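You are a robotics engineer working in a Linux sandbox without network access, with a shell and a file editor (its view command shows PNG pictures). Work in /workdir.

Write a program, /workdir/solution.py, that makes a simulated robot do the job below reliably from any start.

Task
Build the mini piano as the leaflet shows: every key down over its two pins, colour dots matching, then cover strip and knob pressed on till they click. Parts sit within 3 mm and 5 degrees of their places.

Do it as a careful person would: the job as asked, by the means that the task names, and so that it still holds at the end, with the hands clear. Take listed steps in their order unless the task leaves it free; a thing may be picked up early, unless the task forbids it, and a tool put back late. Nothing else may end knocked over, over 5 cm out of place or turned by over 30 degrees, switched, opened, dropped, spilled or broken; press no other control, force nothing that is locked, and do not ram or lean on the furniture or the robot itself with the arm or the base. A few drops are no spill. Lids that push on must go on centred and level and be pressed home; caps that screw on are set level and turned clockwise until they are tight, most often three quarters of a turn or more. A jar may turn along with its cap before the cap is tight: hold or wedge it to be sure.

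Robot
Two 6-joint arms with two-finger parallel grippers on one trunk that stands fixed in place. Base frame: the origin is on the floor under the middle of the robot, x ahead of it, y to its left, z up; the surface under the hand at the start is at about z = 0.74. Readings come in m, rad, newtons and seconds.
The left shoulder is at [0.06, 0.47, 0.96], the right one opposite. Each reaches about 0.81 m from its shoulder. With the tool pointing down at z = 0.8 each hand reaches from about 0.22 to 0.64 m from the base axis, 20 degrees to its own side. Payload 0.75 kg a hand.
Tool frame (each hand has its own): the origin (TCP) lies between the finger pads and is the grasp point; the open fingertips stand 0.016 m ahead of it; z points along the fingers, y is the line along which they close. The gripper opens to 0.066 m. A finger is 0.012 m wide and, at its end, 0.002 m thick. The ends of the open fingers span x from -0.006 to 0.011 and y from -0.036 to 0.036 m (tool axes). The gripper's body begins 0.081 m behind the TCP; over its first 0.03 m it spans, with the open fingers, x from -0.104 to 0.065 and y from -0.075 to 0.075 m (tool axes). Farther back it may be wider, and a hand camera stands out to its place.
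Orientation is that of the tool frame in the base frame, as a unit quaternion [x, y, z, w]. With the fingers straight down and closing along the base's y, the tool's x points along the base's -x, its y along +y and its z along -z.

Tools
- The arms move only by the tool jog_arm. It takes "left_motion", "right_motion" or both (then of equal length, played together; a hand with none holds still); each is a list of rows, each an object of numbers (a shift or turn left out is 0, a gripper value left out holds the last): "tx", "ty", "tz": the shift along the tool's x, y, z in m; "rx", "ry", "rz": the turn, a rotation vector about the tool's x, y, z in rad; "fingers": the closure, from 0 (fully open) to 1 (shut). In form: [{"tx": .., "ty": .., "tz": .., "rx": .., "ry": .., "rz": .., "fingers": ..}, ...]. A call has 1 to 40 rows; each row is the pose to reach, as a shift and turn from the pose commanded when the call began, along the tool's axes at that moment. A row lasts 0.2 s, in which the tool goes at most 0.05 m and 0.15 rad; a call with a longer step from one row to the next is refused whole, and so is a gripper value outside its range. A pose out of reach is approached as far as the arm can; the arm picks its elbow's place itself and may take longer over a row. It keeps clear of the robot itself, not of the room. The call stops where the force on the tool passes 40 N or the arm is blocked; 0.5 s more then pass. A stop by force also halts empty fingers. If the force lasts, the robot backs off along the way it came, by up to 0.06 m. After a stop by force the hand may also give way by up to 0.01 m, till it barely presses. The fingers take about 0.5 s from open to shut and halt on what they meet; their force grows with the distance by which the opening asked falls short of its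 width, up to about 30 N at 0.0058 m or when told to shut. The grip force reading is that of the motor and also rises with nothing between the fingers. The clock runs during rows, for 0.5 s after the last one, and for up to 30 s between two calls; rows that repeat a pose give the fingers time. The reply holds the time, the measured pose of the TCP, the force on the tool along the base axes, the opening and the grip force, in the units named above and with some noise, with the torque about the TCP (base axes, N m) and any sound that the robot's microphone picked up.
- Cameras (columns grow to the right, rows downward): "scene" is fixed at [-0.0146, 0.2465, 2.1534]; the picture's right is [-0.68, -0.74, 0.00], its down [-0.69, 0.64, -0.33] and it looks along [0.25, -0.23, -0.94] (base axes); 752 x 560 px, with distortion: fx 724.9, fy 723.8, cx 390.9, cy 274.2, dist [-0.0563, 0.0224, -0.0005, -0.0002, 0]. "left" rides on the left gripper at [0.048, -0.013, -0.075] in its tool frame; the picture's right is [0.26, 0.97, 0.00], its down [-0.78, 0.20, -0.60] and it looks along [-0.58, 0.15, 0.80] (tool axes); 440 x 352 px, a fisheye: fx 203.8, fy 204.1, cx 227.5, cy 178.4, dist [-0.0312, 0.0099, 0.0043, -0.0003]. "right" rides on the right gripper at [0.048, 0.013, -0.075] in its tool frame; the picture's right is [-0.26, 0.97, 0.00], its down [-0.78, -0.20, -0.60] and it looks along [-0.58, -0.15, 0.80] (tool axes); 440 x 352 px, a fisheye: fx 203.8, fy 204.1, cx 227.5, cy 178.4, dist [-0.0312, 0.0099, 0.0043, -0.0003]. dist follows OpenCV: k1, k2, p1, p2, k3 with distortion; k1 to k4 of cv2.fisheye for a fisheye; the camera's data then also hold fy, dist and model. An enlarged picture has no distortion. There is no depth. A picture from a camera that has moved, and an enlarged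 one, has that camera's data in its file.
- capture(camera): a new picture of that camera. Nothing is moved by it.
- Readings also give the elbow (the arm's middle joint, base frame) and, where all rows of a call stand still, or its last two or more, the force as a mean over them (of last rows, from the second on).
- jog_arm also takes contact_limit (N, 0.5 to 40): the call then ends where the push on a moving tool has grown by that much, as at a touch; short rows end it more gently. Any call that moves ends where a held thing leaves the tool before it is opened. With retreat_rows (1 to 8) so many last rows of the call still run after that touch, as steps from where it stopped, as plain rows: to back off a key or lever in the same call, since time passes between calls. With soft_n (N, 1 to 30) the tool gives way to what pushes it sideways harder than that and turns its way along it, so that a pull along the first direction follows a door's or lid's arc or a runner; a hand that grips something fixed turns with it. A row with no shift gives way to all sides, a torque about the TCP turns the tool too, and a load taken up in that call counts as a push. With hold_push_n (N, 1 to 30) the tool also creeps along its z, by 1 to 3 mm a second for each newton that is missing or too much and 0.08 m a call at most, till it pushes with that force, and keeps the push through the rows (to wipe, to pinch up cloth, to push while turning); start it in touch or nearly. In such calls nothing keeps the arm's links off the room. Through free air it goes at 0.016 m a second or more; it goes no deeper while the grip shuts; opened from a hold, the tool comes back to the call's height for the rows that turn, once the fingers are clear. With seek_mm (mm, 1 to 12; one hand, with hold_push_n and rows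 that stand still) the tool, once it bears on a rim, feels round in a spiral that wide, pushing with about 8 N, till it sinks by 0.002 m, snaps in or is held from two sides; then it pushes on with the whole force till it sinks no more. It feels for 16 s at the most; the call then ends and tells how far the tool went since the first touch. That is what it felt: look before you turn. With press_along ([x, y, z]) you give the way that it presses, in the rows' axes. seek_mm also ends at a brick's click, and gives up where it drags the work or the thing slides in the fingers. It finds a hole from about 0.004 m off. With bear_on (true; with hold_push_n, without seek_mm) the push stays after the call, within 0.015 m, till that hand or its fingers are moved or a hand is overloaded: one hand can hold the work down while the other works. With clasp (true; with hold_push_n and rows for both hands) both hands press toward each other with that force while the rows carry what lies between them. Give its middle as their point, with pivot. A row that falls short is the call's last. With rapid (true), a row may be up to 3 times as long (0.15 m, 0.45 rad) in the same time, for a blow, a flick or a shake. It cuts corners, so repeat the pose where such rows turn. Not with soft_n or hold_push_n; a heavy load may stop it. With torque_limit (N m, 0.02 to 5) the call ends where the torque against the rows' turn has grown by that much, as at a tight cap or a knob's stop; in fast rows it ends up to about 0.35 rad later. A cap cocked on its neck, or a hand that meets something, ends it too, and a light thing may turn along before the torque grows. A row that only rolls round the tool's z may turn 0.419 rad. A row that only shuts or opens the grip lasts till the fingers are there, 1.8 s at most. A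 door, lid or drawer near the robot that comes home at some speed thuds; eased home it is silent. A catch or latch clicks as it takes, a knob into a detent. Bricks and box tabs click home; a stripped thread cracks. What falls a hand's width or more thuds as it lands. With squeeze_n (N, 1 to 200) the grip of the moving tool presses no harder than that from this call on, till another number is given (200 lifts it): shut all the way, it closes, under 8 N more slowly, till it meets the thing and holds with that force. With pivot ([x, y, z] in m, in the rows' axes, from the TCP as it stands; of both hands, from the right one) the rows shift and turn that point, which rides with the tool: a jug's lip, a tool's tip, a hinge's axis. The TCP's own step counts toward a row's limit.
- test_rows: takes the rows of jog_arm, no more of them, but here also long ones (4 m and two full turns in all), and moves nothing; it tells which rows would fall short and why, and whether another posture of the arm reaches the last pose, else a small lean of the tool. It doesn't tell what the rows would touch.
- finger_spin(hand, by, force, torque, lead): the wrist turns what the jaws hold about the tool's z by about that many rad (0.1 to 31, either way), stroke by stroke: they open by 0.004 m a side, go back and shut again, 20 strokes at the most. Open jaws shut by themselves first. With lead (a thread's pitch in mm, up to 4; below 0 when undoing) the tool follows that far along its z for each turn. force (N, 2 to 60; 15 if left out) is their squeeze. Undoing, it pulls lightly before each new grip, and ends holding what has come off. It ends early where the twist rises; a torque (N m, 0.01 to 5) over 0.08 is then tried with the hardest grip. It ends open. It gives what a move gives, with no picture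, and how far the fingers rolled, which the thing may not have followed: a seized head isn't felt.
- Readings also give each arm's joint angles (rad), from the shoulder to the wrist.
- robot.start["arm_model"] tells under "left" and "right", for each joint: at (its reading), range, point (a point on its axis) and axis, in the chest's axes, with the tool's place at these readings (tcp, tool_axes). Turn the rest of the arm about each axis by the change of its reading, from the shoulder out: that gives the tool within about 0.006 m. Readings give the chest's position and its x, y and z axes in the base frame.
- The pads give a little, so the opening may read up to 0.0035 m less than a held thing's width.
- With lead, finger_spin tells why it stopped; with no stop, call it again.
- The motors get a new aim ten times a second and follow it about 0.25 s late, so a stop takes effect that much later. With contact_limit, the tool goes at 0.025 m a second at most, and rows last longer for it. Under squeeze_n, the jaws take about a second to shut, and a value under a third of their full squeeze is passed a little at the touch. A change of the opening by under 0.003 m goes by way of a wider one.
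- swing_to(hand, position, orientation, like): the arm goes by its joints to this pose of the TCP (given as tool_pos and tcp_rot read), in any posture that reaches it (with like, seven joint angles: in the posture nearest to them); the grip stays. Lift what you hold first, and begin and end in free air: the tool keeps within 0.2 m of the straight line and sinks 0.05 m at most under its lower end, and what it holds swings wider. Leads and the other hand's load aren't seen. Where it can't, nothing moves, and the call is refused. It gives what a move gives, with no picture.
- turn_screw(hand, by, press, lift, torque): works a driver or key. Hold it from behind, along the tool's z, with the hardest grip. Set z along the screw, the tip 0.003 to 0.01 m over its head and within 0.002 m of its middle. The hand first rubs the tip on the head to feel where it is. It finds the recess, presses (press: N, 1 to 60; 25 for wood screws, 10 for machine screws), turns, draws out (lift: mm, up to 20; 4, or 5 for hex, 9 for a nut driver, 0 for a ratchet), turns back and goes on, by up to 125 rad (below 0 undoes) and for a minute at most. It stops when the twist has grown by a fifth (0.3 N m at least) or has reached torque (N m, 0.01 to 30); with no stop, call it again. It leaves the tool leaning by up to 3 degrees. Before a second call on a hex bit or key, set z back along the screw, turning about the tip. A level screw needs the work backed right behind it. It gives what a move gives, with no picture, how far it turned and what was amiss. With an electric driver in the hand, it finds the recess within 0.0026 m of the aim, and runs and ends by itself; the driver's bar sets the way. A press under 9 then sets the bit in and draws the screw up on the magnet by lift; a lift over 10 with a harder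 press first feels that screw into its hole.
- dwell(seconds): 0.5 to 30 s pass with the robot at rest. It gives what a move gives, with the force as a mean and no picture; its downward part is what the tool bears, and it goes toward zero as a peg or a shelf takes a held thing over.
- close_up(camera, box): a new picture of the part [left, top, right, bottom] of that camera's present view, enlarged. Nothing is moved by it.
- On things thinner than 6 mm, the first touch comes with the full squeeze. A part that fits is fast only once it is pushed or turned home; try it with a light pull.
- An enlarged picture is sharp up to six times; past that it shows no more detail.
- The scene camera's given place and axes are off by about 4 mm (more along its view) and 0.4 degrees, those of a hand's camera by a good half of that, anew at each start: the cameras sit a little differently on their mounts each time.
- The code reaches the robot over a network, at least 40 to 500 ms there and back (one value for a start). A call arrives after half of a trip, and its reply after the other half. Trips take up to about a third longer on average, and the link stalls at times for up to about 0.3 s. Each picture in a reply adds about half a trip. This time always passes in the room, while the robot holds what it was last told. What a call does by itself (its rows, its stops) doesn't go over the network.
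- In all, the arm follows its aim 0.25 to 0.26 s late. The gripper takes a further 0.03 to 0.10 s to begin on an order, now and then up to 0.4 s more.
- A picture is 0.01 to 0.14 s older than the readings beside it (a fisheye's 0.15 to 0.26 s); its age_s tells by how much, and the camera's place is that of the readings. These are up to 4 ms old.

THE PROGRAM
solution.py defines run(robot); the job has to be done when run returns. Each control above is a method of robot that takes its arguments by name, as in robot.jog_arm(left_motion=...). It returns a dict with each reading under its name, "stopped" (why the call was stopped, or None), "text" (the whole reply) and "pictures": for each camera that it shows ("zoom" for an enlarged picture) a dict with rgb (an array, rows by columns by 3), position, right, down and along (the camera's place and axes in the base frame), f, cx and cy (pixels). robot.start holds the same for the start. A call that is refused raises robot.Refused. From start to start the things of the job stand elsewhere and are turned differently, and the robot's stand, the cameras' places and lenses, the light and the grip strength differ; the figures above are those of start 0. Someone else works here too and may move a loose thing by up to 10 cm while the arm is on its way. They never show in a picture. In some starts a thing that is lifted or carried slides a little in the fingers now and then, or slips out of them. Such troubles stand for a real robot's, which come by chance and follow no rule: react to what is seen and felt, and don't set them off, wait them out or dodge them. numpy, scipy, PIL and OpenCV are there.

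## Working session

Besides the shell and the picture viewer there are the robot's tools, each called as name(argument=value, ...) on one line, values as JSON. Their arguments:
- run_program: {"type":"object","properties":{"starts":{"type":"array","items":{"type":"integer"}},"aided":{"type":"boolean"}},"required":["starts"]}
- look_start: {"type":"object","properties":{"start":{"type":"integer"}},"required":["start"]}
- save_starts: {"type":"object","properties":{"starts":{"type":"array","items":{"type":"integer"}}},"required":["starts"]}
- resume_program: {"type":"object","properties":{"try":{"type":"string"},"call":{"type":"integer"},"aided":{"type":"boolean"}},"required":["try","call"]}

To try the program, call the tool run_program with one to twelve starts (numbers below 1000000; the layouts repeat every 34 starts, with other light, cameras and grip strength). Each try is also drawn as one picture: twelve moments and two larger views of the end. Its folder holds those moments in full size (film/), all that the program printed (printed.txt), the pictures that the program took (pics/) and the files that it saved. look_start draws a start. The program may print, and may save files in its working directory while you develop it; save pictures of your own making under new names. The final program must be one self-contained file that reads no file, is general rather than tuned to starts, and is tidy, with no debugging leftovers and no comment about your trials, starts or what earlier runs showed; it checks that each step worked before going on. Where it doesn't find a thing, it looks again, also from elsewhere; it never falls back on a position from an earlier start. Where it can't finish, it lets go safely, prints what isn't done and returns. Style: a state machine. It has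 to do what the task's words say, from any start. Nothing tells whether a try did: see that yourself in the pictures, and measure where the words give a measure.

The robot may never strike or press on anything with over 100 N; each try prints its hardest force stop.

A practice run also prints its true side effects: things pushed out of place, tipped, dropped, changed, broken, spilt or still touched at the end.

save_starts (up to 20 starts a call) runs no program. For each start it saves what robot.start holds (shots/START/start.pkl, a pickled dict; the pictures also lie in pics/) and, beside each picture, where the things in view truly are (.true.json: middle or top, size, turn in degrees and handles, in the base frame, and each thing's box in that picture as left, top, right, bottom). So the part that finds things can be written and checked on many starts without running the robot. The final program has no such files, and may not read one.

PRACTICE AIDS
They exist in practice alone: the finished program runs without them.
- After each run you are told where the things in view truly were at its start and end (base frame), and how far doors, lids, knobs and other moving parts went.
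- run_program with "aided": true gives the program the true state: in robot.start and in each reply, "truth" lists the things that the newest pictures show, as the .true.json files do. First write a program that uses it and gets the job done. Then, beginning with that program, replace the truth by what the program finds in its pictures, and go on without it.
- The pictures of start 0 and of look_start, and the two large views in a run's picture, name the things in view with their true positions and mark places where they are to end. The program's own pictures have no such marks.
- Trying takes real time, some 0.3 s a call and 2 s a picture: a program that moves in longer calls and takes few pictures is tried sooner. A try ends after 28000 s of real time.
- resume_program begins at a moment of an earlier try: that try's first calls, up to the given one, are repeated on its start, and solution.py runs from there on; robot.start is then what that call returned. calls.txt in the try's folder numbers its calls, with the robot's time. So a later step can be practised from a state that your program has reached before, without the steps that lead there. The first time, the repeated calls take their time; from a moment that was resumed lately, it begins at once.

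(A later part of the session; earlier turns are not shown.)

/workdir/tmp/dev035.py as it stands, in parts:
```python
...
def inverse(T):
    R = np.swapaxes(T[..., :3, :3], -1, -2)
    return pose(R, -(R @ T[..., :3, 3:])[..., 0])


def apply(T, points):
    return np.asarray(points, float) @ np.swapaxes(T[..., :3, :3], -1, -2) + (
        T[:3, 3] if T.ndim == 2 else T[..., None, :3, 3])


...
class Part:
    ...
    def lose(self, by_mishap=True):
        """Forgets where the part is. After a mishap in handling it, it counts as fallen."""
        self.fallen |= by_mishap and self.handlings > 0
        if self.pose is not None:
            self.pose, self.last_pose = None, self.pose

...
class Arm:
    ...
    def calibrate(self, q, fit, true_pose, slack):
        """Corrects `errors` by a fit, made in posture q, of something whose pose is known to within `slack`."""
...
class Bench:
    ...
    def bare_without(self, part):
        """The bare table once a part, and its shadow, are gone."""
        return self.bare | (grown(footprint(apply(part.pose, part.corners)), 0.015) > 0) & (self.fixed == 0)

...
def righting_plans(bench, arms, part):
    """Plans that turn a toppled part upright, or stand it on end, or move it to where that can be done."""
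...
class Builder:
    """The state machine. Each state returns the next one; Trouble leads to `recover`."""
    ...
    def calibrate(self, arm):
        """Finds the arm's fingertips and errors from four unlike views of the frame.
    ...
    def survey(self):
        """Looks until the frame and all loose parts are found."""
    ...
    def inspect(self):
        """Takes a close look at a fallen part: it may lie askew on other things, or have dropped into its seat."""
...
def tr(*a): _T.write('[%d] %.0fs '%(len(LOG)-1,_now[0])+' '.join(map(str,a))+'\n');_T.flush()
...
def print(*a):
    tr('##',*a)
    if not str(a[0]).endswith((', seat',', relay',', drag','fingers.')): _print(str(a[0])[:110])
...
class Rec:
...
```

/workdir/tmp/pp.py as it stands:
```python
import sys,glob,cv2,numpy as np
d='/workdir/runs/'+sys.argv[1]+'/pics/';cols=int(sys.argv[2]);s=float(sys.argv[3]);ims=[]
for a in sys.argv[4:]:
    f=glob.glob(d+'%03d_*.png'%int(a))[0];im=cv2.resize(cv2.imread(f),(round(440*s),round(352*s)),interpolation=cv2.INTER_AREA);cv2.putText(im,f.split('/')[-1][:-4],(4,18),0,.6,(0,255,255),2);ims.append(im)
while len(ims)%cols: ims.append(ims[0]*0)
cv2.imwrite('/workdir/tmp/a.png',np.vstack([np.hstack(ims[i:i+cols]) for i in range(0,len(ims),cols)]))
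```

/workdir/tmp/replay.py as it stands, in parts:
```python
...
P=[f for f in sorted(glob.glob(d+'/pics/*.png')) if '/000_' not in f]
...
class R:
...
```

run_program(starts=[262,255,238,241,239,240,243,247,249,217])

```text
start 262: the program ran to its end; ended at 1392 s after 712 calls; force stops 29, the hardest at 45 N; side effects: white key high c is still touched; picture: runs/036_start262/film.png
truly, at the start (base frame, m): red-dot piano key middle [0.294, 0.101, 0.748], turned -93.0 degrees; orange-dot piano key middle [0.444, -0.344, 0.748], turned -109.0 degrees; yellow-dot piano key middle [0.446, 0.206, 0.748], turned -87.0 degrees; green-dot piano key middle [0.26, 0.252, 0.748], turned -93.0 degrees; teal-dot piano key middle [0.222, -0.5, 0.748], turned 32.0 degrees; blue-dot piano key middle [0.344, 0.031, 0.748], turned -88.0 degrees; purple-dot piano key middle [0.498, 0.077, 0.748], turned -115.0 degrees; pink-dot piano key middle [0.253, -0.343, 0.748], turned -82.0 degrees; black piano key middle [0.319, 0.168, 0.753], turned -52.0 degrees; black piano key middle [0.474, 0.272, 0.753], turned 54.0 degrees; black piano key middle [0.479, 0.149, 0.753], turned -86.0 degrees; black piano key middle [0.328, -0.546, 0.753], turned -131.0 degrees; black piano key middle [0.509, -0.148, 0.753], turned -75.0 degrees; cover strip middle [0.201, -0.147, 0.749], turned -89.0 degrees; volume knob middle [0.444, -0.439, 0.749], turned 165.0 degrees; plectrum tin middle [0.46, 0.385, 0.748], turned -102.0 degrees
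truly, at the end (base frame, m): red-dot piano key middle [0.362, -0.061, 0.768], turned -89.0 degrees; orange-dot piano key middle [0.363, -0.085, 0.768], turned -89.0 degrees; yellow-dot piano key middle [0.363, -0.108, 0.768], turned -89.0 degrees; green-dot piano key middle [0.26, 0.252, 0.748], turned -93.0 degrees; teal-dot piano key middle [0.387, -0.214, 0.777], turned 92.0 degrees; blue-dot piano key middle [0.344, 0.031, 0.748], turned -88.0 degrees; purple-dot piano key middle [0.498, 0.077, 0.748], turned -115.0 degrees; pink-dot piano key middle [0.368, -0.366, 0.806], turned -166.0 degrees; black piano key middle [0.383, -0.098, 0.773], turned -89.0 degrees; black piano key middle [0.383, -0.07, 0.773], turned -89.0 degrees; black piano key middle [0.384, -0.14, 0.773], turned -89.0 degrees; black piano key middle [0.385, -0.193, 0.773], turned -89.0 degrees; black piano key middle [0.384, -0.167, 0.773], turned -89.0 degrees; cover strip middle [0.201, -0.147, 0.749], turned -89.0 degrees; volume knob middle [0.444, -0.439, 0.749], turned 165.0 degrees; piano frame middle [0.362, -0.128, 0.768], turned -89.0 degrees
truly, parts that move: brown mailer right outer wall turns from 90 (shut) to 0 (open) degrees: -0 at the start, -0 to -0 on the way, -0 at the end; brown mailer right inner wall turns from 90 (shut) to 0 (open) degrees: 0 at the start, 0 to 0 on the way, 0 at the end
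ool passed its limit at 43 N (the readings are from after the stop); the commanded pose is now the measured one
Trouble in put_back: the right arm was stopped: stopped in row 13 (right hand): the force on the tool passed its limit at 41 N (the readings are from after the stop); the commanded pose is now the measured one
Trouble in put_back: the right arm was stopped: stopped in row 13 (right hand): the force on the tool passed its limit at 41 N (the readings are from after the stop); the commanded pose is now the measured one
Trouble in put_back: the right arm was stopped: stopped in row 14 (right hand): the force on the tool passed its limit at 41 N (the readings are from after the stop); the commanded pose is now the measured one
Trouble in put_back: the right arm was stopped: stopped in row 14 (right hand): the force on the tool passed its limit at 44 N (the readings are from after the stop); the commanded pose is now the measured one
Trouble in put_back: the right arm was stopped: stopped in row 14 (right hand): the force on the tool passed its limit at 41 N (the readings are from after the stop); the commanded pose is now the measured one
Trouble in put_back: the right arm was stopped: stopped in row 13 (right hand): the force on the tool passed its limit at 45 N (the readings are from after the stop); the commanded pose is now the measured one
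Trouble in put_back: the right arm was stopped: stopped in row 15 (right hand): the force on the tool passed its limit at 40 N (the readings are from after the stop); the commanded pose is now the measured one
Trouble in put_back: the right arm was stopped: stopped in row 13 (right hand): the force on the tool passed its limit at 40 N (the readings are from after the stop); the commanded pose is now the measured one
Trouble in finish: the right arm was stopped: stopped in row 14 (right hand): the force on the tool passed its limit at 41 N (the readings are from after the stop); the commanded pose is now the measured one
Trouble in finish: the right arm was stopped: stopped in row 13 (right hand): the force on the tool passed its limit at 40 N (the readings are from after the stop); the commanded pose is now the measured one
Trouble in finish: the right arm was stopped: stopped in row 14 (right hand): the force on the tool passed its limit at 40 N (the readings are from after the stop); the commanded pose is now the measured one
Not fitted: green key, teal key, blue key, purple key, pink key, cover strip, knob.

start 255: the program ran to its end; ended at 983 s after 577 calls; force stops 0; side effects: none; picture: runs/036_start255/film.png
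truly, at the start (base frame, m): red-dot piano key middle [0.342, 0.163, 0.748], turned -83.0 degrees; orange-dot piano key middle [0.609, -0.284, 0.748], turned -82.0 degrees; yellow-dot piano key middle [0.674, 0.232, 0.748], turned 171.0 degrees; green-dot piano key middle [0.345, 0.254, 0.748], turned -103.0 degrees; teal-dot piano key middle [0.369, -0.405, 0.748], turned 81.0 degrees; blue-dot piano key middle [0.437, 0.082, 0.748], turned -95.0 degrees; purple-dot piano key middle [0.517, 0.318, 0.748], turned -25.0 degrees; pink-dot piano key middle [0.356, -0.34, 0.748], turned -90.0 degrees; black piano key middle [0.361, 0.312, 0.753], turned 88.0 degrees; black piano key middle [0.611, 0.078, 0.753], turned -33.0 degrees; black piano key middle [0.533, 0.184, 0.753], turned -32.0 degrees; black piano key middle [0.464, -0.297, 0.753], turned 89.0 degrees; black piano key middle [0.571, -0.353, 0.753], turned 67.0 degrees; cover strip middle [0.317, -0.052, 0.749], turned 91.0 degrees; volume knob middle [0.589, -0.441, 0.749], turned -99.0 degrees; piano frame middle [0.463, -0.082, 0.768], turned -90.0 degrees
truly, at the end (base frame, m): red-dot piano key middle [0.463, -0.016, 0.768], turned -90.0 degrees; orange-dot piano key middle [0.463, -0.039, 0.768], turned -89.0 degrees; yellow-dot piano key middle [0.463, -0.062, 0.768], turned -90.0 degrees; green-dot piano key middle [0.464, -0.086, 0.768], turned -89.0 degrees; teal-dot piano key middle [0.464, -0.109, 0.768], turned -89.0 degrees; blue-dot piano key middle [0.464, -0.133, 0.768], turned -90.0 degrees; purple-dot piano key middle [0.464, -0.156, 0.768], turned -90.0 degrees; pink-dot piano key middle [0.464, -0.18, 0.768], turned -89.0 degrees; black piano key middle [0.484, -0.024, 0.773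], turned -90.0 degrees; black piano key middle [0.484, -0.094, 0.773], turned -90.0 degrees; black piano key middle [0.484, -0.053, 0.773], turned -90.0 degrees; black piano key middle [0.485, -0.121, 0.773], turned -89.0 degrees; black piano key middle [0.485, -0.148, 0.773], turned -90.0 degrees; cover strip middle [0.523, -0.097, 0.787], turned 91.0 degrees; volume knob middle [0.429, 0.021, 0.795], turned -54.0 degrees; brown mailer right front ear middle [0.322, 0.56, 0.741], turned to -0.0 degrees (shut 90.0, open 0.0)
truly, parts that move: brown mailer right front ear turns from 90 (shut) to 0 (open) degrees: -0 at the start, -0 to -0 on the way, -0 at the end
black key: left arm, seat
black key: right arm, seat
black key: right arm, seat
black key: left arm, relay
black key: right arm, seat
black key: left arm, relay
black key: right arm, seat
red key: left arm, seat
orange key: right arm, seat
yellow key: left arm, relay
yellow key: right arm, seat
teal key: right arm, seat
pink key: right arm, seat
green key: left arm, relay
green key: right arm, seat
The green key has slid in the fingers.
The green key has slid in the fingers.
blue key: left arm, relay
blue key: right arm, seat
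purple key: left arm, relay
purple key: right arm, seat
cover strip: right arm, seat
knob: right arm, seat
The piano is built.

start 238: the program ran to its end; ended at 955 s after 591 calls; force stops 0; side effects: none; picture: runs/036_start238/film.png
truly, at the start (base frame, m): red-dot piano key middle [0.237, 0.063, 0.748], turned -82.0 degrees; orange-dot piano key middle [0.415, -0.424, 0.748], turned -96.0 degrees; yellow-dot piano key middle [0.52, 0.209, 0.748], turned 4.0 degrees; green-dot piano key middle [0.333, 0.185, 0.748], turned -98.0 degrees; teal-dot piano key middle [0.353, -0.601, 0.748], turned 135.0 degrees; blue-dot piano key middle [0.295, -0.017, 0.748], turned -82.0 degrees; purple-dot piano key middle [0.489, 0.073, 0.748], turned 79.0 degrees; pink-dot piano key middle [0.266, -0.398, 0.748], turned -55.0 degrees; black piano key middle [0.323, 0.115, 0.753], turned -79.0 degrees; black piano key middle [0.544, -0.117, 0.753], turned 18.0 degrees; black piano key middle [0.481, -0.095, 0.753], turned -164.0 degrees; black piano key middle [0.539, -0.487, 0.753], turned -117.0 degrees; black piano key middle [0.474, -0.334, 0.753], turned -86.0 degrees; cover strip middle [0.237, -0.185, 0.749], turned -87.0 degrees; volume knob middle [0.326, -0.511, 0.749], turned 125.0 degrees; piano frame middle [0.363, -0.182, 0.768], turned -90.0 degrees
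truly, at the end (base frame, m): red-dot piano key middle [0.364, -0.115, 0.768], turned -90.0 degrees; orange-dot piano key middle [0.364, -0.138, 0.768], turned -90.0 degrees; yellow-dot piano key middle [0.364, -0.162, 0.768], turned -90.0 degrees; green-dot piano key middle [0.364, -0.185, 0.768], turned -90.0 degrees; teal-dot piano key middle [0.364, -0.209, 0.768], turned -89.0 degrees; blue-dot piano key middle [0.364, -0.232, 0.768], turned -90.0 degrees; purple-dot piano key middle [0.364, -0.255, 0.768], turned -90.0 degrees; pink-dot piano key middle [0.364, -0.279, 0.768], turned -90.0 degrees; black piano key middle [0.385, -0.123, 0.773], turned -90.0 degrees; black piano key middle [0.385, -0.152, 0.773], turned -90.0 degrees; black piano key middle [0.385, -0.193, 0.773], turned -90.0 degrees; black piano key middle [0.385, -0.247, 0.773], turned -90.0 degrees; black piano key middle [0.385, -0.22, 0.773], turned -90.0 degrees; cover strip middle [0.423, -0.197, 0.787], turned 90.0 degrees; volume knob middle [0.33, -0.078, 0.795], turned 104.0 degrees; brown mailer right outer wall middle [0.315, 0.444, 0.741], turned to -0.0 degrees (shut 90.0, open 0.0)
truly, parts that move: brown mailer right outer wall turns from 90 (shut) to 0 (open) degrees: -0 at the start, -0 to -0 on the way, -0 at the end; brown mailer right wall top turns from 90 (shut) to 0 (open) degrees: 0 at the start, 0 to 0 on the way, 0 at the end
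black key: right arm, seat
black key: right arm, seat
black key: right arm, seat
The black key has slid in the fingers.
The black key has slid in the fingers.
The black key has slid in the fingers.
black key: right arm, seat
black key: right arm, seat
red key: right arm, seat
orange key: right arm, seat
yellow key: left arm, relay
yellow key: right arm, seat
teal key: right arm, seat
blue key: right arm, seat
pink key: right arm, seat
green key: left arm, relay
green key: right arm, seat
purple key: left arm, relay
purple key: right arm, seat
cover strip: right arm, relay
cover strip: right arm, seat
knob: right arm, seat
The piano is built.

start 241: the program ran to its end; ended at 1231 s after 666 calls; force stops 0; side effects: none; picture: runs/036_start241/film.png
truly, at the start (base frame, m): red-dot piano key middle [0.404, 0.162, 0.748], turned -94.0 degrees; orange-dot piano key middle [0.512, -0.361, 0.748], turned 97.0 degrees; yellow-dot piano key middle [0.443, 0.247, 0.748], turned -99.0 degrees; green-dot piano key middle [0.588, 0.286, 0.748], turned -31.0 degrees; teal-dot piano key middle [0.445, -0.479, 0.748], turned 140.0 degrees; blue-dot piano key middle [0.415, 0.096, 0.748], turned -85.0 degrees; purple-dot piano key middle [0.608, 0.185, 0.748], turned -86.0 degrees; pink-dot piano key middle [0.349, -0.365, 0.748], turned -87.0 degrees; black piano key middle [0.288, 0.168, 0.753], turned 164.0 degrees; black piano key middle [0.617, 0.081, 0.753], turned 18.0 degrees; black piano key middle [0.618, -0.019, 0.753], turned -123.0 degrees; black piano key middle [0.33, -0.249, 0.753], turned -29.0 degrees; black piano key middle [0.618, -0.166, 0.753], turned -8.0 degrees; cover strip middle [0.305, -0.06, 0.749], turned -89.0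 degrees; volume knob middle [0.564, -0.287, 0.749], turned 142.0 degrees; piano frame middle [0.463, -0.082, 0.768], turned -90.0 degrees
truly, at the end (base frame, m): red-dot piano key middle [0.464, -0.014, 0.768], turned -90.0 degrees; orange-dot piano key middle [0.464, -0.038, 0.768], turned -90.0 degrees; yellow-dot piano key middle [0.465, -0.061, 0.768], turned -90.0 degrees; green-dot piano key middle [0.464, -0.085, 0.768], turned -90.0 degrees; teal-dot piano key middle [0.465, -0.108, 0.768], turned -90.0 degrees; blue-dot piano key middle [0.464, -0.132, 0.768], turned -90.0 degrees; purple-dot piano key middle [0.465, -0.156, 0.768], turned -90.0 degrees; pink-dot piano key middle [0.465, -0.179, 0.768], turned -90.0 degrees; black piano key middle [0.485, -0.024, 0.773], turned -90.0 degrees; black piano key middle [0.485, -0.052, 0.773], turned -90.0 degrees; black piano key middle [0.485, -0.093, 0.773], turned -90.0 degrees; black piano key middle [0.485, -0.147, 0.773], turned -91.0 degrees; black piano key middle [0.485, -0.12, 0.773], turned -91.0 degrees; cover strip middle [0.524, -0.096, 0.787], turned -90.0 degrees; volume knob middle [0.43, 0.022, 0.795], turned -83.0 degrees; memory stick box middle [0.335, 0.365, 0.748], turned -8.0 degrees
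truly, parts that move: brown mailer right front ear turns from 90 (shut) to 0 (open) degrees: -0 at the start, -0 to -0 on the way, -0 at the end
black key: left arm, seat
The black key has slid in the fingers.
black key: right arm, seat
The black key has slid in the fingers.
black key: right arm, seat
black key: left arm, relay
black key: right arm, seat
black key: left arm, relay
black key: right arm, seat
The black key has slid in the fingers.
red key: left arm, seat
orange key: right arm, seat
The orange key has slid in the fingers.
yellow key: left arm, relay
yellow key: right arm, seat
The yellow key has slid in the fingers.
teal key: right arm, seat
pink key: right arm, seat
green key: left arm, relay
green key: right arm, seat
The green key has slid in the fingers.
blue key: left arm, relay
Trouble in grasp: the blue key is not under the hand
blue key: left arm, relay
blue key: right arm, seat
purple key: left arm, relay
purple key: right arm, seat
cover strip: right arm, seat
The cover strip has slid in the fingers.
knob: right arm, seat
The piano is built.

start 239: the program ran to its end; ended at 1078 s after 587 calls; force stops 0; side effects: none; picture: runs/036_start239/film.png
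truly, at the start (base frame, m): red-dot piano key middle [0.303, 0.098, 0.748], turned -94.0 degrees; orange-dot piano key middle [0.523, -0.306, 0.748], turned -87.0 degrees; yellow-dot piano key middle [0.55, 0.263, 0.748], turned -43.0 degrees; green-dot piano key middle [0.322, 0.23, 0.748], turned -84.0 degrees; teal-dot piano key middle [0.244, -0.463, 0.748], turned 169.0 degrees; blue-dot piano key middle [0.387, 0.041, 0.748], turned -85.0 degrees; purple-dot piano key middle [0.591, 0.121, 0.748], turned 176.0 degrees; pink-dot piano key middle [0.361, -0.463, 0.748], turned 177.0 degrees; black piano key middle [0.324, 0.159, 0.753], turned -85.0 degrees; black piano key middle [0.523, 0.022, 0.753], turned -92.0 degrees; black piano key middle [0.453, 0.132, 0.753], turned -79.0 degrees; black piano key middle [0.297, -0.3, 0.753], turned -76.0 degrees; black piano key middle [0.535, -0.506, 0.753], turned 150.0 degrees; cover strip middle [0.269, -0.11, 0.749], turned -82.0 degrees; volume knob middle [0.443, -0.37, 0.749], turned -174.0 degrees; piano frame middle [0.413, -0.132, 0.768], turned -90.0 degrees
truly, at the end (base frame, m): red-dot piano key middle [0.414, -0.065, 0.768], turned -90.0 degrees; orange-dot piano key middle [0.413, -0.088, 0.768], turned -90.0 degrees; yellow-dot piano key middle [0.414, -0.112, 0.768], turned -90.0 degrees; green-dot piano key middle [0.414, -0.135, 0.768], turned -90.0 degrees; teal-dot piano key middle [0.413, -0.158, 0.768], turned -90.0 degrees; blue-dot piano key middle [0.414, -0.182, 0.768], turned -90.0 degrees; purple-dot piano key middle [0.414, -0.206, 0.768], turned -90.0 degrees; pink-dot piano key middle [0.413, -0.229, 0.768], turned -90.0 degrees; black piano key middle [0.434, -0.074,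 0.773], turned -90.0 degrees; black piano key middle [0.435, -0.143, 0.773], turned -90.0 degrees; black piano key middle [0.434, -0.102, 0.773], turned -91.0 degrees; black piano key middle [0.435, -0.17, 0.773], turned -90.0 degrees; black piano key middle [0.434, -0.197, 0.773], turned -90.0 degrees; cover strip middle [0.473, -0.147, 0.787], turned -90.0 degrees; volume knob middle [0.38, -0.028, 0.795], turned 141.0 degrees; brown mailer right front ear middle [0.272, 0.51, 0.741], turned to -0.0 degrees (shut 90.0, open 0.0)
truly, parts that move: brown mailer right front ear turns from 90 (shut) to 0 (open) degrees: -0 at the start, -0 to -0 on the way, -0 at the end
black key: right arm, seat
black key: right arm, seat
black key: left arm, relay
black key: right arm, seat
black key: left arm, relay
black key: right arm, seat
black key: left arm, relay
black key: right arm, seat
The black key has slid in the fingers.
orange key: right arm, seat
red key: left arm, relay
red key: right arm, seat
yellow key: left arm, relay
yellow key: right arm, seat
The yellow key has slid in the fingers.
teal key: right arm, seat
The teal key has slid in the fingers.
The teal key has slid in the fingers.
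blue key: right arm, seat
pink key: right arm, seat
green key: left arm, relay
The green key has slid in the fingers.
green key: right arm, seat
The green key has slid in the fingers.
The green key has slid in the fingers.
purple key: left arm, relay
purple key: right arm, seat
purple key: right arm, seat
cover strip: right arm, seat
knob: right arm, seat
The piano is built.

start 240: the program ran to its end; ended at 1209 s after 617 calls; force stops 0; side effects: none; picture: runs/036_start240/film.png
truly, at the start (base frame, m): red-dot piano key middle [0.317, 0.001, 0.748], turned -94.0 degrees; orange-dot piano key middle [0.245, -0.57, 0.748], turned 179.0 degrees; yellow-dot piano key middle [0.44, 0.172, 0.748], turned 1.0 degrees; green-dot piano key middle [0.31, 0.123, 0.748], turned -117.0 degrees; teal-dot piano key middle [0.584, -0.481, 0.748], turned 74.0 degrees; blue-dot piano key middle [0.322, -0.048, 0.748], turned -89.0 degrees; purple-dot piano key middle [0.586, -0.055, 0.748], turned -156.0 degrees; pink-dot piano key middle [0.418, -0.431, 0.748], turned -97.0 degrees; black piano key middle [0.432, 0.056, 0.753], turned -94.0 degrees; black piano key middle [0.449, 0.007, 0.753], turned -103.0 degrees; black piano key middle [0.541, 0.097, 0.753], turned -13.0 degrees; black piano key middle [0.282, -0.434, 0.753], turned 51.0 degrees; black piano key middle [0.554, -0.38, 0.753], turned -123.0 degrees; cover strip middle [0.273, -0.194, 0.749], turned -100.0 degrees; volume knob middle [0.616, -0.209, 0.749], turned 144.0 degrees; piano frame middle [0.413, -0.232, 0.768], turned -90.0 degrees
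truly, at the end (base frame, m): red-dot piano key middle [0.414, -0.165, 0.768], turned -90.0 degrees; orange-dot piano key middle [0.413, -0.188, 0.768], turned -90.0 degrees; yellow-dot piano key middle [0.414, -0.212, 0.768], turned -90.0 degrees; green-dot piano key middle [0.414, -0.235, 0.768], turned -90.0 degrees; teal-dot piano key middle [0.414, -0.259, 0.768], turned -90.0 degrees; blue-dot piano key middle [0.414, -0.282, 0.768], turned -90.0 degrees; purple-dot piano key middle [0.414, -0.306, 0.768], turned -90.0 degrees; pink-dot piano key middle [0.413, -0.329, 0.768], turned -90.0 degrees; black piano key middle [0.435, -0.202, 0.773], turned -90.0 degrees; black piano key middle [0.434, -0.243, 0.773], turned -90.0 degrees; black piano key middle [0.434, -0.174, 0.773], turned -90.0 degrees; black piano key middle [0.434, -0.297, 0.773], turned -90.0 degrees; black piano key middle [0.434, -0.27, 0.773], turned -91.0 degrees; cover strip middle [0.473, -0.247, 0.787], turned -90.0 degrees; volume knob middle [0.38, -0.128, 0.795], turned -37.0 degrees; brown mailer front wall middle [0.271, 0.52, 0.741], turned to -0.0 degrees (shut 90.0, open 0.0)
truly, parts that move: brown mailer front wall turns from 90 (shut) to 0 (open) degrees: -0 at the start, -0 to -0 on the way, -0 at the end
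black key: right arm, seat
The black key has slid in the fingers.
black key: right arm, seat
black key: right arm, seat
black key: left arm, relay
black key: right arm, seat
black key: left arm, relay
black key: right arm, seat
The black key has slid in the fingers.
red key: right arm, seat
orange key: right arm, relay
orange key: right arm, seat
yellow key: left arm, relay
yellow key: right arm, seat
Trouble in line_up: the right arm was stopped: stopped in row 1 (right hand): the held thing left the tool; the commanded pose is now the measured one
yellow key: right arm, seat
The yellow key has slid in the fingers.
teal key: right arm, seat
blue key: right arm, seat
pink key: right arm, seat
The pink key has slid in the fingers.
green key: left arm, relay
green key: right arm, seat
purple key: left arm, relay
purple key: right arm, seat
cover strip: right arm, seat
knob: right arm, seat
The piano is built.

start 243: the program ran to its end; ended at 946 s after 578 calls; force stops 0; side effects: none; picture: runs/036_start243/film.png
truly, at the start (base frame, m): red-dot piano key middle [0.379, 0.022, 0.748], turned -88.0 degrees; orange-dot piano key middle [0.567, -0.415, 0.748], turned -105.0 degrees; yellow-dot piano key middle [0.592, 0.111, 0.748], turned 88.0 degrees; green-dot piano key middle [0.342, 0.153, 0.748], turned -98.0 degrees; teal-dot piano key middle [0.371, -0.609, 0.748], turned 146.0 degrees; blue-dot piano key middle [0.363, -0.044, 0.748], turned -109.0 degrees; purple-dot piano key middle [0.548, -0.036, 0.748], turned -67.0 degrees; pink-dot piano key middle [0.381, -0.466, 0.748], turned -73.0 degrees; black piano key middle [0.338, 0.08, 0.753], turned -66.0 degrees; black piano key middle [0.623, 0.155, 0.753], turned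 87.0 degrees; black piano key middle [0.657, 0.051, 0.753], turned -88.0 degrees; black piano key middle [0.589, -0.509, 0.753], turned -90.0 degrees; black piano key middle [0.582, -0.194, 0.753], turned 15.0 degrees; cover strip middle [0.31, -0.304, 0.749], turned -94.0 degrees; volume knob middle [0.433, -0.402, 0.749], turned 171.0 degrees; memory stick box middle [0.335, 0.215, 0.748], turned -8.0 degrees
truly, at the end (base frame, m): red-dot piano key middle [0.467, -0.163, 0.768], turned -91.0 degrees; orange-dot piano key middle [0.467, -0.187, 0.768], turned -91.0 degrees; yellow-dot piano key middle [0.466, -0.211, 0.768], turned -91.0 degrees; green-dot piano key middle [0.465, -0.234, 0.768], turned -91.0 degrees; teal-dot piano key middle [0.465, -0.257, 0.768], turned -91.0 degrees; blue-dot piano key middle [0.465, -0.281, 0.768], turned -91.0 degrees; purple-dot piano key middle [0.464, -0.304, 0.768], turned -91.0 degrees; pink-dot piano key middle [0.464, -0.328, 0.768], turned -91.0 degrees; black piano key middle [0.486, -0.201, 0.773], turned -91.0 degrees; black piano key middle [0.487, -0.173, 0.773], turned -91.0 degrees; black piano key middle [0.486, -0.243, 0.773], turned -91.0 degrees; black piano key middle [0.485, -0.296, 0.773], turned -91.0 degrees; black piano key middle [0.485, -0.269, 0.773], turned -91.0 degrees; cover strip middle [0.525, -0.247, 0.787], turned 89.0 degrees; volume knob middle [0.434, -0.126, 0.795], turned 125.0 degrees; brown mailer front wall middle [0.321, 0.52, 0.741], turned to -0.0 degrees (shut 90.0, open 0.0)
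truly, parts that move: brown mailer front wall turns from 90 (shut) to 0 (open) degrees: -0 at the start, -0 to -0 on the way, -0 at the end
black key: right arm, seat
black key: right arm, seat
The black key has slid in the fingers.
black key: right arm, seat
black key: left arm, relay
black key: right arm, seat
black key: left arm, relay
black key: right arm, seat
red key: right arm, seat
orange key: right arm, seat
yellow key: left arm, relay
yellow key: right arm, seat
teal key: right arm, seat
blue key: right arm, seat
purple key: right arm, seat
pink key: right arm, seat
green key: left arm, relay
green key: right arm, seat
cover strip: right arm, seat
knob: right arm, seat
The piano is built.

start 247: the program ran to its end; ended at 1777 s after 866 calls; force stops 0; side effects: none; picture: runs/036_start247/film.png
truly, at the start (base frame, m): red-dot piano key middle [0.508, 0.359, 0.748], turned 95.0 degrees; orange-dot piano key middle [0.633, -0.229, 0.748], turned 30.0 degrees; yellow-dot piano key middle [0.593, 0.256, 0.748], turned -110.0 degrees; green-dot piano key middle [0.364, 0.274, 0.748], turned -104.0 degrees; teal-dot piano key middle [0.491, -0.448, 0.748], turned -142.0 degrees; blue-dot piano key middle [0.427, 0.081, 0.748], turned -95.0 degrees; purple-dot piano key middle [0.542, 0.138, 0.748], turned -91.0 degrees; pink-dot piano key middle [0.336, -0.246, 0.748], turned -87.0 degrees; black piano key middle [0.393, 0.159, 0.753], turned 110.0 degrees; black piano key middle [0.606, 0.041, 0.753], turned -74.0 degrees; black piano key middle [0.556, 0.18, 0.753], turned -80.0 degrees; black piano key middle [0.527, -0.277, 0.753], turned -159.0 degrees; black piano key middle [0.662, -0.359, 0.753], turned 119.0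 degrees; cover strip middle [0.303, -0.051, 0.749], turned -92.0 degrees; volume knob middle [0.618, -0.125, 0.749], turned 172.0 degrees; piano frame middle [0.463, -0.082, 0.768], turned -90.0 degrees
truly, at the end (base frame, m): red-dot piano key middle [0.464, -0.015, 0.768], turned -91.0 degrees; orange-dot piano key middle [0.464, -0.039, 0.768], turned -90.0 degrees; yellow-dot piano key middle [0.464, -0.062, 0.768], turned -90.0 degrees; green-dot piano key middle [0.463, -0.085, 0.768], turned -90.0 degrees; teal-dot piano key middle [0.463, -0.109, 0.768], turned -90.0 degrees; blue-dot piano key middle [0.464, -0.133, 0.768], turned -90.0 degrees; purple-dot piano key middle [0.463, -0.156, 0.768], turned -90.0 degrees; pink-dot piano key middle [0.463, -0.179, 0.768], turned -90.0 degrees; black piano key middle [0.484, -0.053, 0.773], turned -90.0 degrees; black piano key middle [0.485, -0.094, 0.773], turned -90.0 degrees; black piano key middle [0.485, -0.024, 0.773], turned -90.0 degrees; black piano key middle [0.484, -0.12, 0.773], turned -90.0 degrees; black piano key middle [0.484, -0.147, 0.773], turned -90.0 degrees; cover strip middle [0.523, -0.097, 0.787], turned 90.0 degrees; volume knob middle [0.43, 0.022, 0.795], turned 170.0 degrees; brown mailer right front ear middle [0.322, 0.56, 0.741], turned to -0.0 degrees (shut 90.0, open 0.0)
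truly, parts that move: brown mailer right front ear turns from 90 (shut) to 0 (open) degrees: -0 at the start, -0 to -0 on the way, -0 at the end
black key: left arm, seat
black key: right arm, seat
black key: right arm, seat
The black key has slid in the fingers.
black key: left arm, relay
black key: right arm, seat
black key: left arm, relay
black key: right arm, seat
The black key has slid in the fingers.
red key: left arm, seat
orange key: right arm, relay
orange key: right arm, seat
yellow key: left arm, relay
yellow key: right arm, seat
teal key: right arm, seat
Trouble in grasp: the teal key is not under the hand
teal key: right arm, seat
pink key: right arm, seat
Trouble in grasp: the right arm was stopped: stopped in row 11 (right hand): the held thing left the tool; the commanded pose is now the measured one
pink key: right arm, seat
Trouble in grasp: the right arm was stopped: stopped in row 9 (right hand): the held thing left the tool; the commanded pose is now the measured one
pink key: right arm, seat
green key: left arm, relay
green key: right arm, seat
blue key: left arm, relay
blue key: right arm, seat
The blue key has slid in the fingers.
purple key: left arm, relay
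purple key: right arm, seat
Trouble in line_up: the right arm was stopped: stopped in row 1 (right hand): the held thing left the tool; the commanded pose is now the measured one
purple key: left arm, relay
Trouble in grasp: the left arm was stopped: stopped in row 10 (left hand): the held thing left the tool; the commanded pose is now the measured one
purple key: left arm, relay
Trouble in grasp: the left arm was stopped: stopped in row 1 (left hand): the held thing left the tool; the commanded pose is now the measured one
purple key: left arm, relay
The purple key has slid in the fingers.
purple key: left arm, relay
purple key: right arm, seat
cover strip: right arm, seat
knob: right arm, seat
The piano is built.

start 249: the program ran to its end; ended at 980 s after 569 calls; force stops 0; side effects: none; picture: runs/036_start249/film.png
truly, at the start (base frame, m): red-dot piano key middle [0.29, 0.008, 0.748], turned -88.0 degrees; orange-dot piano key middle [0.511, -0.503, 0.748], turned -72.0 degrees; yellow-dot piano key middle [0.575, 0.087, 0.748], turned -81.0 degrees; green-dot piano key middle [0.332, 0.131, 0.748], turned -65.0 degrees; teal-dot piano key middle [0.473, -0.602, 0.748], turned 98.0 degrees; blue-dot piano key middle [0.373, -0.068, 0.748], turned -83.0 degrees; purple-dot piano key middle [0.491, -0.003, 0.748], turned -73.0 degrees; pink-dot piano key middle [0.31, -0.572, 0.748], turned 84.0 degrees; black piano key middle [0.308, 0.057, 0.753], turned -76.0 degrees; black piano key middle [0.522, -0.066, 0.753], turned -90.0 degrees; black piano key middle [0.516, 0.178, 0.753], turned 126.0 degrees; black piano key middle [0.366, -0.483, 0.753], turned -42.0 degrees; black piano key middle [0.521, -0.425, 0.753],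 turned 66.0 degrees; cover strip middle [0.247, -0.305, 0.749], turned -87.0 degrees; volume knob middle [0.404, -0.405, 0.749], turned -76.0 degrees; memory stick box middle [0.285, 0.215, 0.748], turned -8.0 degrees
truly, at the end (base frame, m): red-dot piano key middle [0.414, -0.165, 0.768], turned -90.0 degrees; orange-dot piano key middle [0.414, -0.188, 0.768], turned -90.0 degrees; yellow-dot piano key middle [0.414, -0.212, 0.768], turned -90.0 degrees; green-dot piano key middle [0.414, -0.235, 0.768], turned -90.0 degrees; teal-dot piano key middle [0.414, -0.258, 0.768], turned -90.0 degrees; blue-dot piano key middle [0.414, -0.282, 0.768], turned -90.0 degrees; purple-dot piano key middle [0.414, -0.306, 0.768], turned -90.0 degrees; pink-dot piano key middle [0.414, -0.329, 0.768], turned -90.0 degrees; black piano key middle [0.435, -0.202, 0.773], turned -90.0 degrees; black piano key middle [0.435, -0.243, 0.773], turned -90.0 degrees; black piano key middle [0.434, -0.174, 0.773], turned -90.0 degrees; black piano key middle [0.435, -0.297, 0.773], turned -90.0 degrees; black piano key middle [0.435, -0.27, 0.773], turned -91.0 degrees; cover strip middle [0.473, -0.247, 0.787], turned -90.0 degrees; volume knob middle [0.38, -0.128, 0.795], turned 105.0 degrees; brown mailer front wall middle [0.271, 0.52, 0.741], turned to -0.0 degrees (shut 90.0, open 0.0)
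truly, parts that move: brown mailer front wall turns from 90 (shut) to 0 (open) degrees: -0 at the start, -0 to -0 on the way, -0 at the end
black key: right arm, seat
black key: right arm, seat
black key: right arm, seat
black key: right arm, seat
black key: left arm, relay
black key: right arm, seat
red key: right arm, seat
orange key: right arm, seat
yellow key: left arm, relay
yellow key: right arm, seat
green key: right arm, seat
The green key has slid in the fingers.
teal key: right arm, seat
The teal key has slid in the fingers.
purple key: right arm, seat
The purple key has slid in the fingers.
pink key: right arm, seat
blue key: right arm, relay
blue key: right arm, seat
cover strip: right arm, seat
Trouble in grasp: the right arm was stopped: out of reach
cover strip: right arm, seat
Trouble in grasp: the right arm was stopped: out of reach
cover strip: right arm, drag
cover strip: right arm, seat
knob: right arm, seat
The piano is built.

start 217: the program ran to its end; ended at 1127 s after 603 calls; force stops 0; side effects: none; picture: runs/036_start217/film.png
truly, at the start (base frame, m): red-dot piano key middle [0.355, 0.052, 0.748], turned -82.0 degrees; orange-dot piano key middle [0.491, -0.597, 0.748], turned -84.0 degrees; yellow-dot piano key middle [0.525, 0.181, 0.748], turned 13.0 degrees; green-dot piano key middle [0.416, 0.182, 0.748], turned -110.0 degrees; teal-dot piano key middle [0.343, -0.489, 0.748], turned -104.0 degrees; blue-dot piano key middle [0.364, -0.017, 0.748], turned -93.0 degrees; purple-dot piano key middle [0.536, 0.063, 0.748], turned -105.0 degrees; pink-dot piano key middle [0.413, -0.392, 0.748], turned -105.0 degrees; black piano key middle [0.329, 0.11, 0.753], turned -92.0 degrees; black piano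 key middle [0.534, -0.011, 0.753], turned 82.0 degrees; black piano key middle [0.622, 0.163, 0.753], turned 108.0 degrees; black piano key middle [0.64, -0.454, 0.753], turned 92.0 degrees; black piano key middle [0.588, -0.24, 0.753], turned -153.0 degrees; cover strip middle [0.323, -0.222, 0.749], turned -80.0 degrees; volume knob middle [0.538, -0.399, 0.749], turned 136.0 degrees; memory stick box middle [0.335, 0.265, 0.748], turned -8.0 degrees
truly, at the end (base frame, m): red-dot piano key middle [0.464, -0.114, 0.768], turned -90.0 degrees; orange-dot piano key middle [0.465, -0.137, 0.768], turned -90.0 degrees; yellow-dot piano key middle [0.465, -0.161, 0.768], turned -90.0 degrees; green-dot piano key middle [0.465, -0.185, 0.768], turned -90.0 degrees; teal-dot piano key middle [0.465, -0.208, 0.768], turned -90.0 degrees; blue-dot piano key middle [0.465, -0.231, 0.768], turned -90.0 degrees; purple-dot piano key middle [0.466, -0.255, 0.768], turned -90.0 degrees; pink-dot piano key middle [0.465, -0.279, 0.768], turned -90.0 degrees; black piano key middle [0.486, -0.151, 0.773], turned -90.0 degrees; black piano key middle [0.486, -0.193, 0.773], turned -90.0 degrees; black piano key middle [0.486, -0.123, 0.773], turned -90.0 degrees; black piano key middle [0.486, -0.246, 0.773], turned -90.0 degrees; black piano key middle [0.486, -0.22, 0.773], turned -89.0 degrees; cover strip middle [0.525, -0.196, 0.787], turned -90.0 degrees; volume knob middle [0.431, -0.077, 0.795], turned 91.0 degrees; brown mailer right front ear middle [0.322, 0.46, 0.741], turned to -0.0 degrees (shut 90.0, open 0.0)
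truly, parts that move: brown mailer right front ear turns from 90 (shut) to 0 (open) degrees: -0 at the start, -0 to -0 on the way, -0 at the end
black key: right arm, seat
black key: right arm, seat
black key: left arm, relay
black key: right arm, seat
black key: left arm, relay
black key: right arm, seat
The black key has slid in the fingers.
black key: left arm, relay
black key: right arm, seat
red key: right arm, seat
orange key: right arm, seat
yellow key: left arm, relay
yellow key: right arm, seat
teal key: right arm, seat
The teal key has slid in the fingers.
blue key: right arm, seat
pink key: right arm, seat
green key: left arm, relay
green key: right arm, seat
purple key: left arm, relay
purple key: right arm, seat
cover strip: right arm, seat
knob: right arm, seat
The piano is built.
```

```bash
cd /workdir; cut -c1-150 runs/036_start262/printed.txt | sed -n 8,32p; ls runs/036_start262/pics | grep png | sed 's/.png//' | awk -F_ '$1>330{printf "%s%s ",$1,substr($2,1,1)}'
```

```text
The black key has slid in the fingers.
black key: left arm, relay
black key: right arm, seat
red key: left arm, seat
orange key: right arm, seat
yellow key: left arm, relay
yellow key: right arm, seat
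teal key: right arm, seat
Trouble in line_up: the right arm was stopped: stopped in row 29 (right hand): the held thing left the tool; the commanded pose is now the measured on
pink key: right arm, seat
The pink key has slid in the fingers.
The pink key has slid in the fingers.
The pink key has slid in the fingers.
The pink key has slid in the fingers.
The pink key has slid in the fingers.
The pink key has slid in the fingers.
The pink key has slid in the fingers.
The pink key has slid in the fingers.
Trouble in lower: the pink key does not go over its pins
pink key: right arm, seat
The pink key has slid in the fingers.
The pink key has slid in the fingers.
The pink key has slid in the fingers.
The pink key has slid in the fingers.
The pink key has slid in the fingers.
331r 333r 337r 341l 343l 345l 348l 350l 357l 360r 362r 364r 367r 371r 373r 375r 377r 379r 381r 385r 387r 389r 391r 397r 405s 406z 407z 408z 409z 410z 411z 412z 413z 414z 416r 419r 421r 423r 428r 430r 432r 434r 436r 438r 440r 442r 444r 447r 449r 451r 453r 455r 457r 459r 461r 463r 465r 467r 469r 471r 473r 475r 477r 480r 487r 489s 490z 491z 492z 493z 494z 495z 496z 497z 498z 499z 501s 502z 503z 504z 505z 506z 507z 508z 509z 510z 511z 513r 515r 517r 520r 523r 525r 527r 532r 534r 536r 538r 540r 542r 544r 547r 549r 551r 553r 555r 557r 559r 561r 563r 565r 567r 569r 571r 573r 575r 577r 579r 581r 583r 587r 593r 595r 597r 599r 602r 604r 606r 608r 610r 612r 614r 616r 619r 621r 623r 625r 627r 629r 631r 633r 635r 637r 639r 641r 643r 645r 647r 649r 651r 653r 
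```

save_starts(starts=[262])

```text
shots/262: start.pkl, pics/000_scene.true.json, pics/000_right.true.json, pics/000_left.true.json
```

```bash
cd /workdir; cut -c1-130 runs/036_start262/printed.txt | sed -n '33,$p' | uniq -c | head -14;  ls runs/036_start262/pics | grep png | sed 's/.png//' | awk -F_ '$1>652{printf "%s%s ",$1,substr($2,1,1)}'; python3 tmp/pp.py 036_start262 4 0.9 397 405 406 414 430 440 480 487 501 513 587 653
```

```text
      4 The pink key has slid in the fingers.
      1 Trouble in lower: the pink key does not go over its pins
      1 pink key: right arm, seat
     10 The pink key has slid in the fingers.
      1 Trouble in lower: the pink key does not go over its pins
      1 Trouble in put_back: the right arm was stopped: stopped in row 12 (right hand): the force on the tool passed its limit at 45 N (th
      1 Trouble in put_back: the right arm was stopped: stopped in row 12 (right hand): the force on the tool passed its limit at 43 N (th
      1 Trouble in put_back: the right arm was stopped: stopped in row 12 (right hand): the force on the tool passed its limit at 40 N (th
      1 Trouble in put_back: the right arm was stopped: stopped in row 13 (right hand): the force on the tool passed its limit at 44 N (th
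      1 Trouble in put_back: the right arm was stopped: stopped in row 13 (right hand): the force on the tool passed its limit at 42 N (th
      1 Trouble in put_back: the right arm was stopped: stopped in row 13 (right hand): the force on the tool passed its limit at 41 N (th
      1 Trouble in put_back: the right arm was stopped: stopped in row 14 (right hand): the force on the tool passed its limit at 41 N (th
      1 Trouble in put_back: the right arm was stopped: stopped in row 13 (right hand): the force on the tool passed its limit at 45 N (th
      1 Trouble in put_back: the right arm was stopped: stopped in row 13 (right hand): the force on the tool passed its limit at 42 N (th
653r 
```

View /workdir/tmp/a.png

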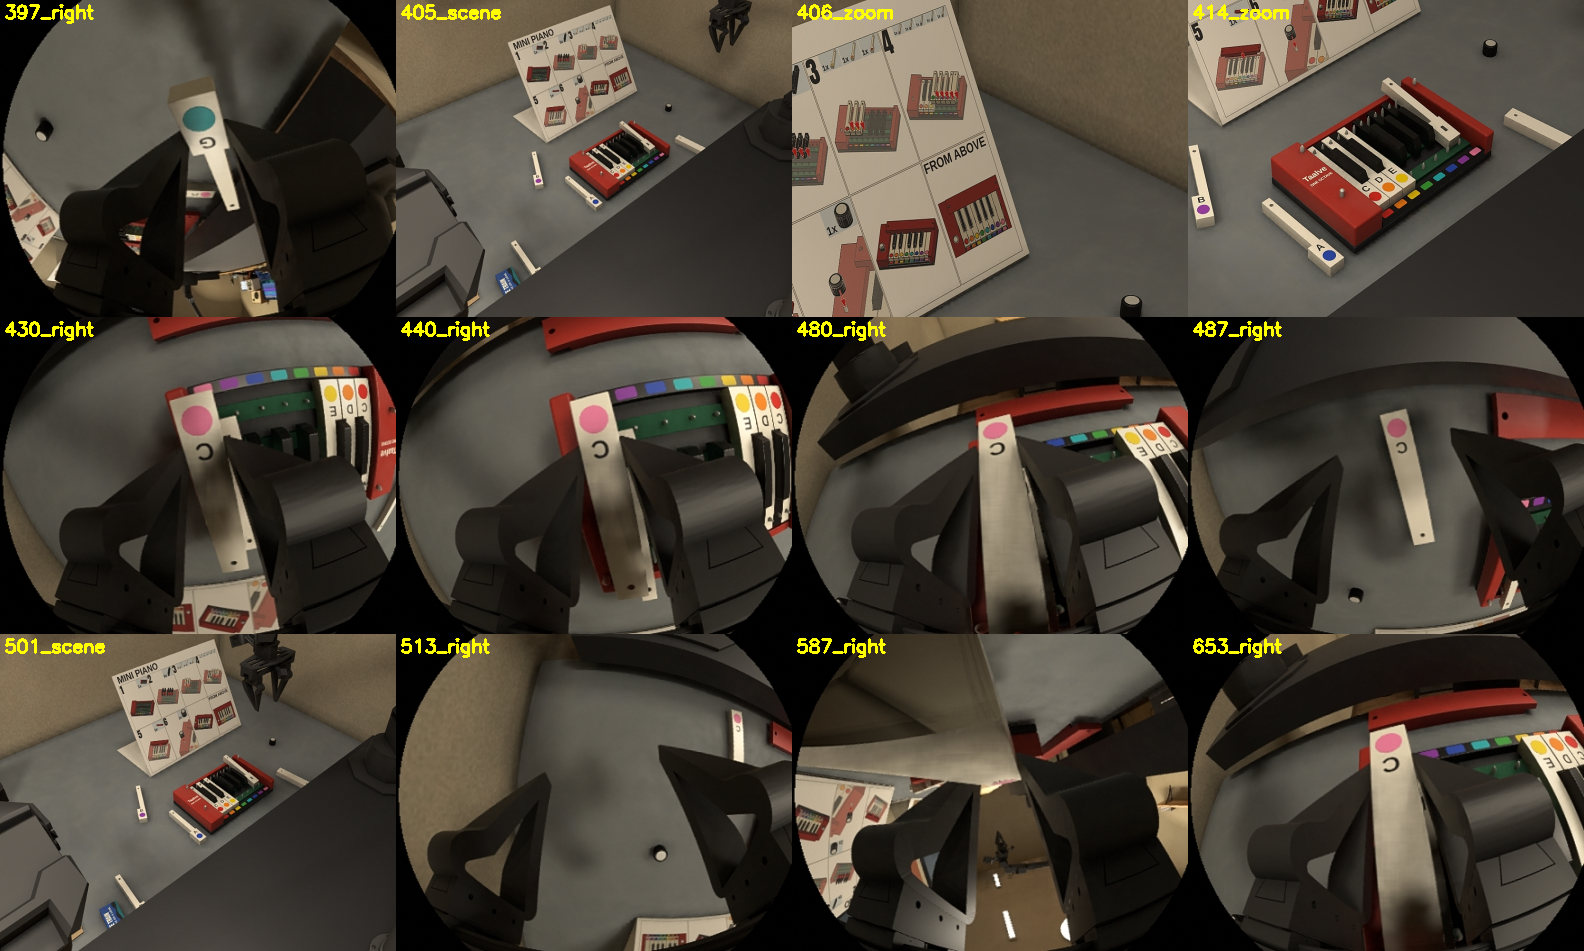

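```bash
cd /workdir; cat > tmp/r262.py <<'E'
B=S.Builder(S.Rec(R()));B.survey()
for a in B.arms[:1]: B.calibrate(a)
B.arms[1].calibrated=True
b=B.bench
for p in b.parts[:8]: b.bare=b.bare_without(p);p.placed,p.pose=True,None
teal=b.parts[9];teal.handlings=1;b.bare=b.bare_without(teal);teal.lose();B.part=teal
del P[:[i for i,f in enumerate(P) if '/405_' in f][0]]
S.tr('=====');B.survey();print([p.name for p in B.to_inspect],teal.pose);B.inspect()
np.set_printoptions(precision=3,suppress=True)
print('teal',S.apply(teal.pose,teal.middle),'\n',S.inverse(b.frame)@teal.pose)
for a in B.arms: a.robot=a.reply=None
import copyreg;sys.modules['S']=S;pickle.dump((b,B.arms),open('/workdir/tmp/b262.pkl','wb'))
import time;t=time.time()
for pl in S.righting_plans(b,B.arms,teal): print(pl.cost,pl.arm.side,pl.grip[:3,3],pl.grip[:3,2],pl.goal[2,:3])
print(time.time()-t)
E
OMP_NUM_THREADS=1 python3 tmp/replay.py 036_start262 999 /workdir/tmp/dev035.py /workdir/tmp/r262.py; sed -n '/=====/,$p' tmp/replay/trace.txt | cut -d' ' -f3- | cut -c1-110 | grep -v zoom | tail -22; grep -c "OUT OF" tmp/replay/trace.txt
```

```text
['teal key'] [[ 1.   0.   0.1  0.4]
 [ 0.  -1.  -0.  -0.2]
 [ 0.1  0.  -1.   0.8]
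 [ 0.   0.   0.   1. ]]
teal [ 0.385 -0.223  0.777] 
 [[ 0.991  0.014  0.136  0.02 ]
 [ 0.018 -1.    -0.024 -0.072]
 [ 0.136  0.026 -0.99   0.052]
 [ 0.     0.     0.     1.   ]]
10.769956874888901 right [-0.006 -0.     0.006] [-0.717 -0.     0.697] [ 1. -0. -0.]
12.933611399322654 right [0.003 0.    0.01 ] [-0.12   0.     0.993] [ 0.  0. -1.]
0.4410667419433594
   meas 4374 0.75 [ 418.6 -146.2]
   meas 416 0.00 [314.1 248.8]
   meas 436 0.96 [400.   26.4]
   meas 416 0.96 [547.1  44.5]
   meas 400 0.70 [ 307.1 -339.1]
   meas 224 0.32 [ 204.9 -154.9]
   meas 160 1.00 [ 443.5 -442.8]
 unfound []
-> choose
PIC 416_right.png
 frame 0.84/954 [-0.9  5.1 -0.6 -0.1  4.4 10.6]
 sight 0.79/105 [ -7.1 -10.  -22.    0.1  -0.2 -11.8] m 40 up [ 0  0 -1] tip None
 sight 0.40/95 [-12.5   5.7   8.5  -0.    0.8 -28.6] m 14 up [0 0 1] tip None
 sight 0.38/96 [ -9.  -11.8  -3.5   0.   -0.1  11.9] m 13 up [0 0 1] tip None
 sight 0.79/105 [ -7.1 -10.  -22.    0.1  -0.2 -11.8] m 40 up [ 0  0 -1] tip None
 sight 0.38/86 [-6.4  5.5 -2.   0.  -0.1 -4.9] m 12 up [ 0  0 -1] tip None
 sight 0.78/72 [ 10.9  -3.7 -10.   -0.1  14.4   0.3] m 41 up [0 1 0] tip None
 sight 0.81/72 [-7.2 -8.2  9.   0.1  5.9 -0. ] m 43 up [0 1 0] tip None
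 sight 0.74/72 [ 11.2   4.1  10.   -0.2 -12.2  -0.2] m 37 up [ 0 -1  0] tip None
 sight 0.81/72 [-7.3  7.3 -9.  -0.  -6.2  0.1] m 43 up [ 0 -1  0] tip None
  rival 13:0 0.96:0.79 [ -2.2   0.7 -13.8 -27.  131.8   7.1]
-> choose
0
```

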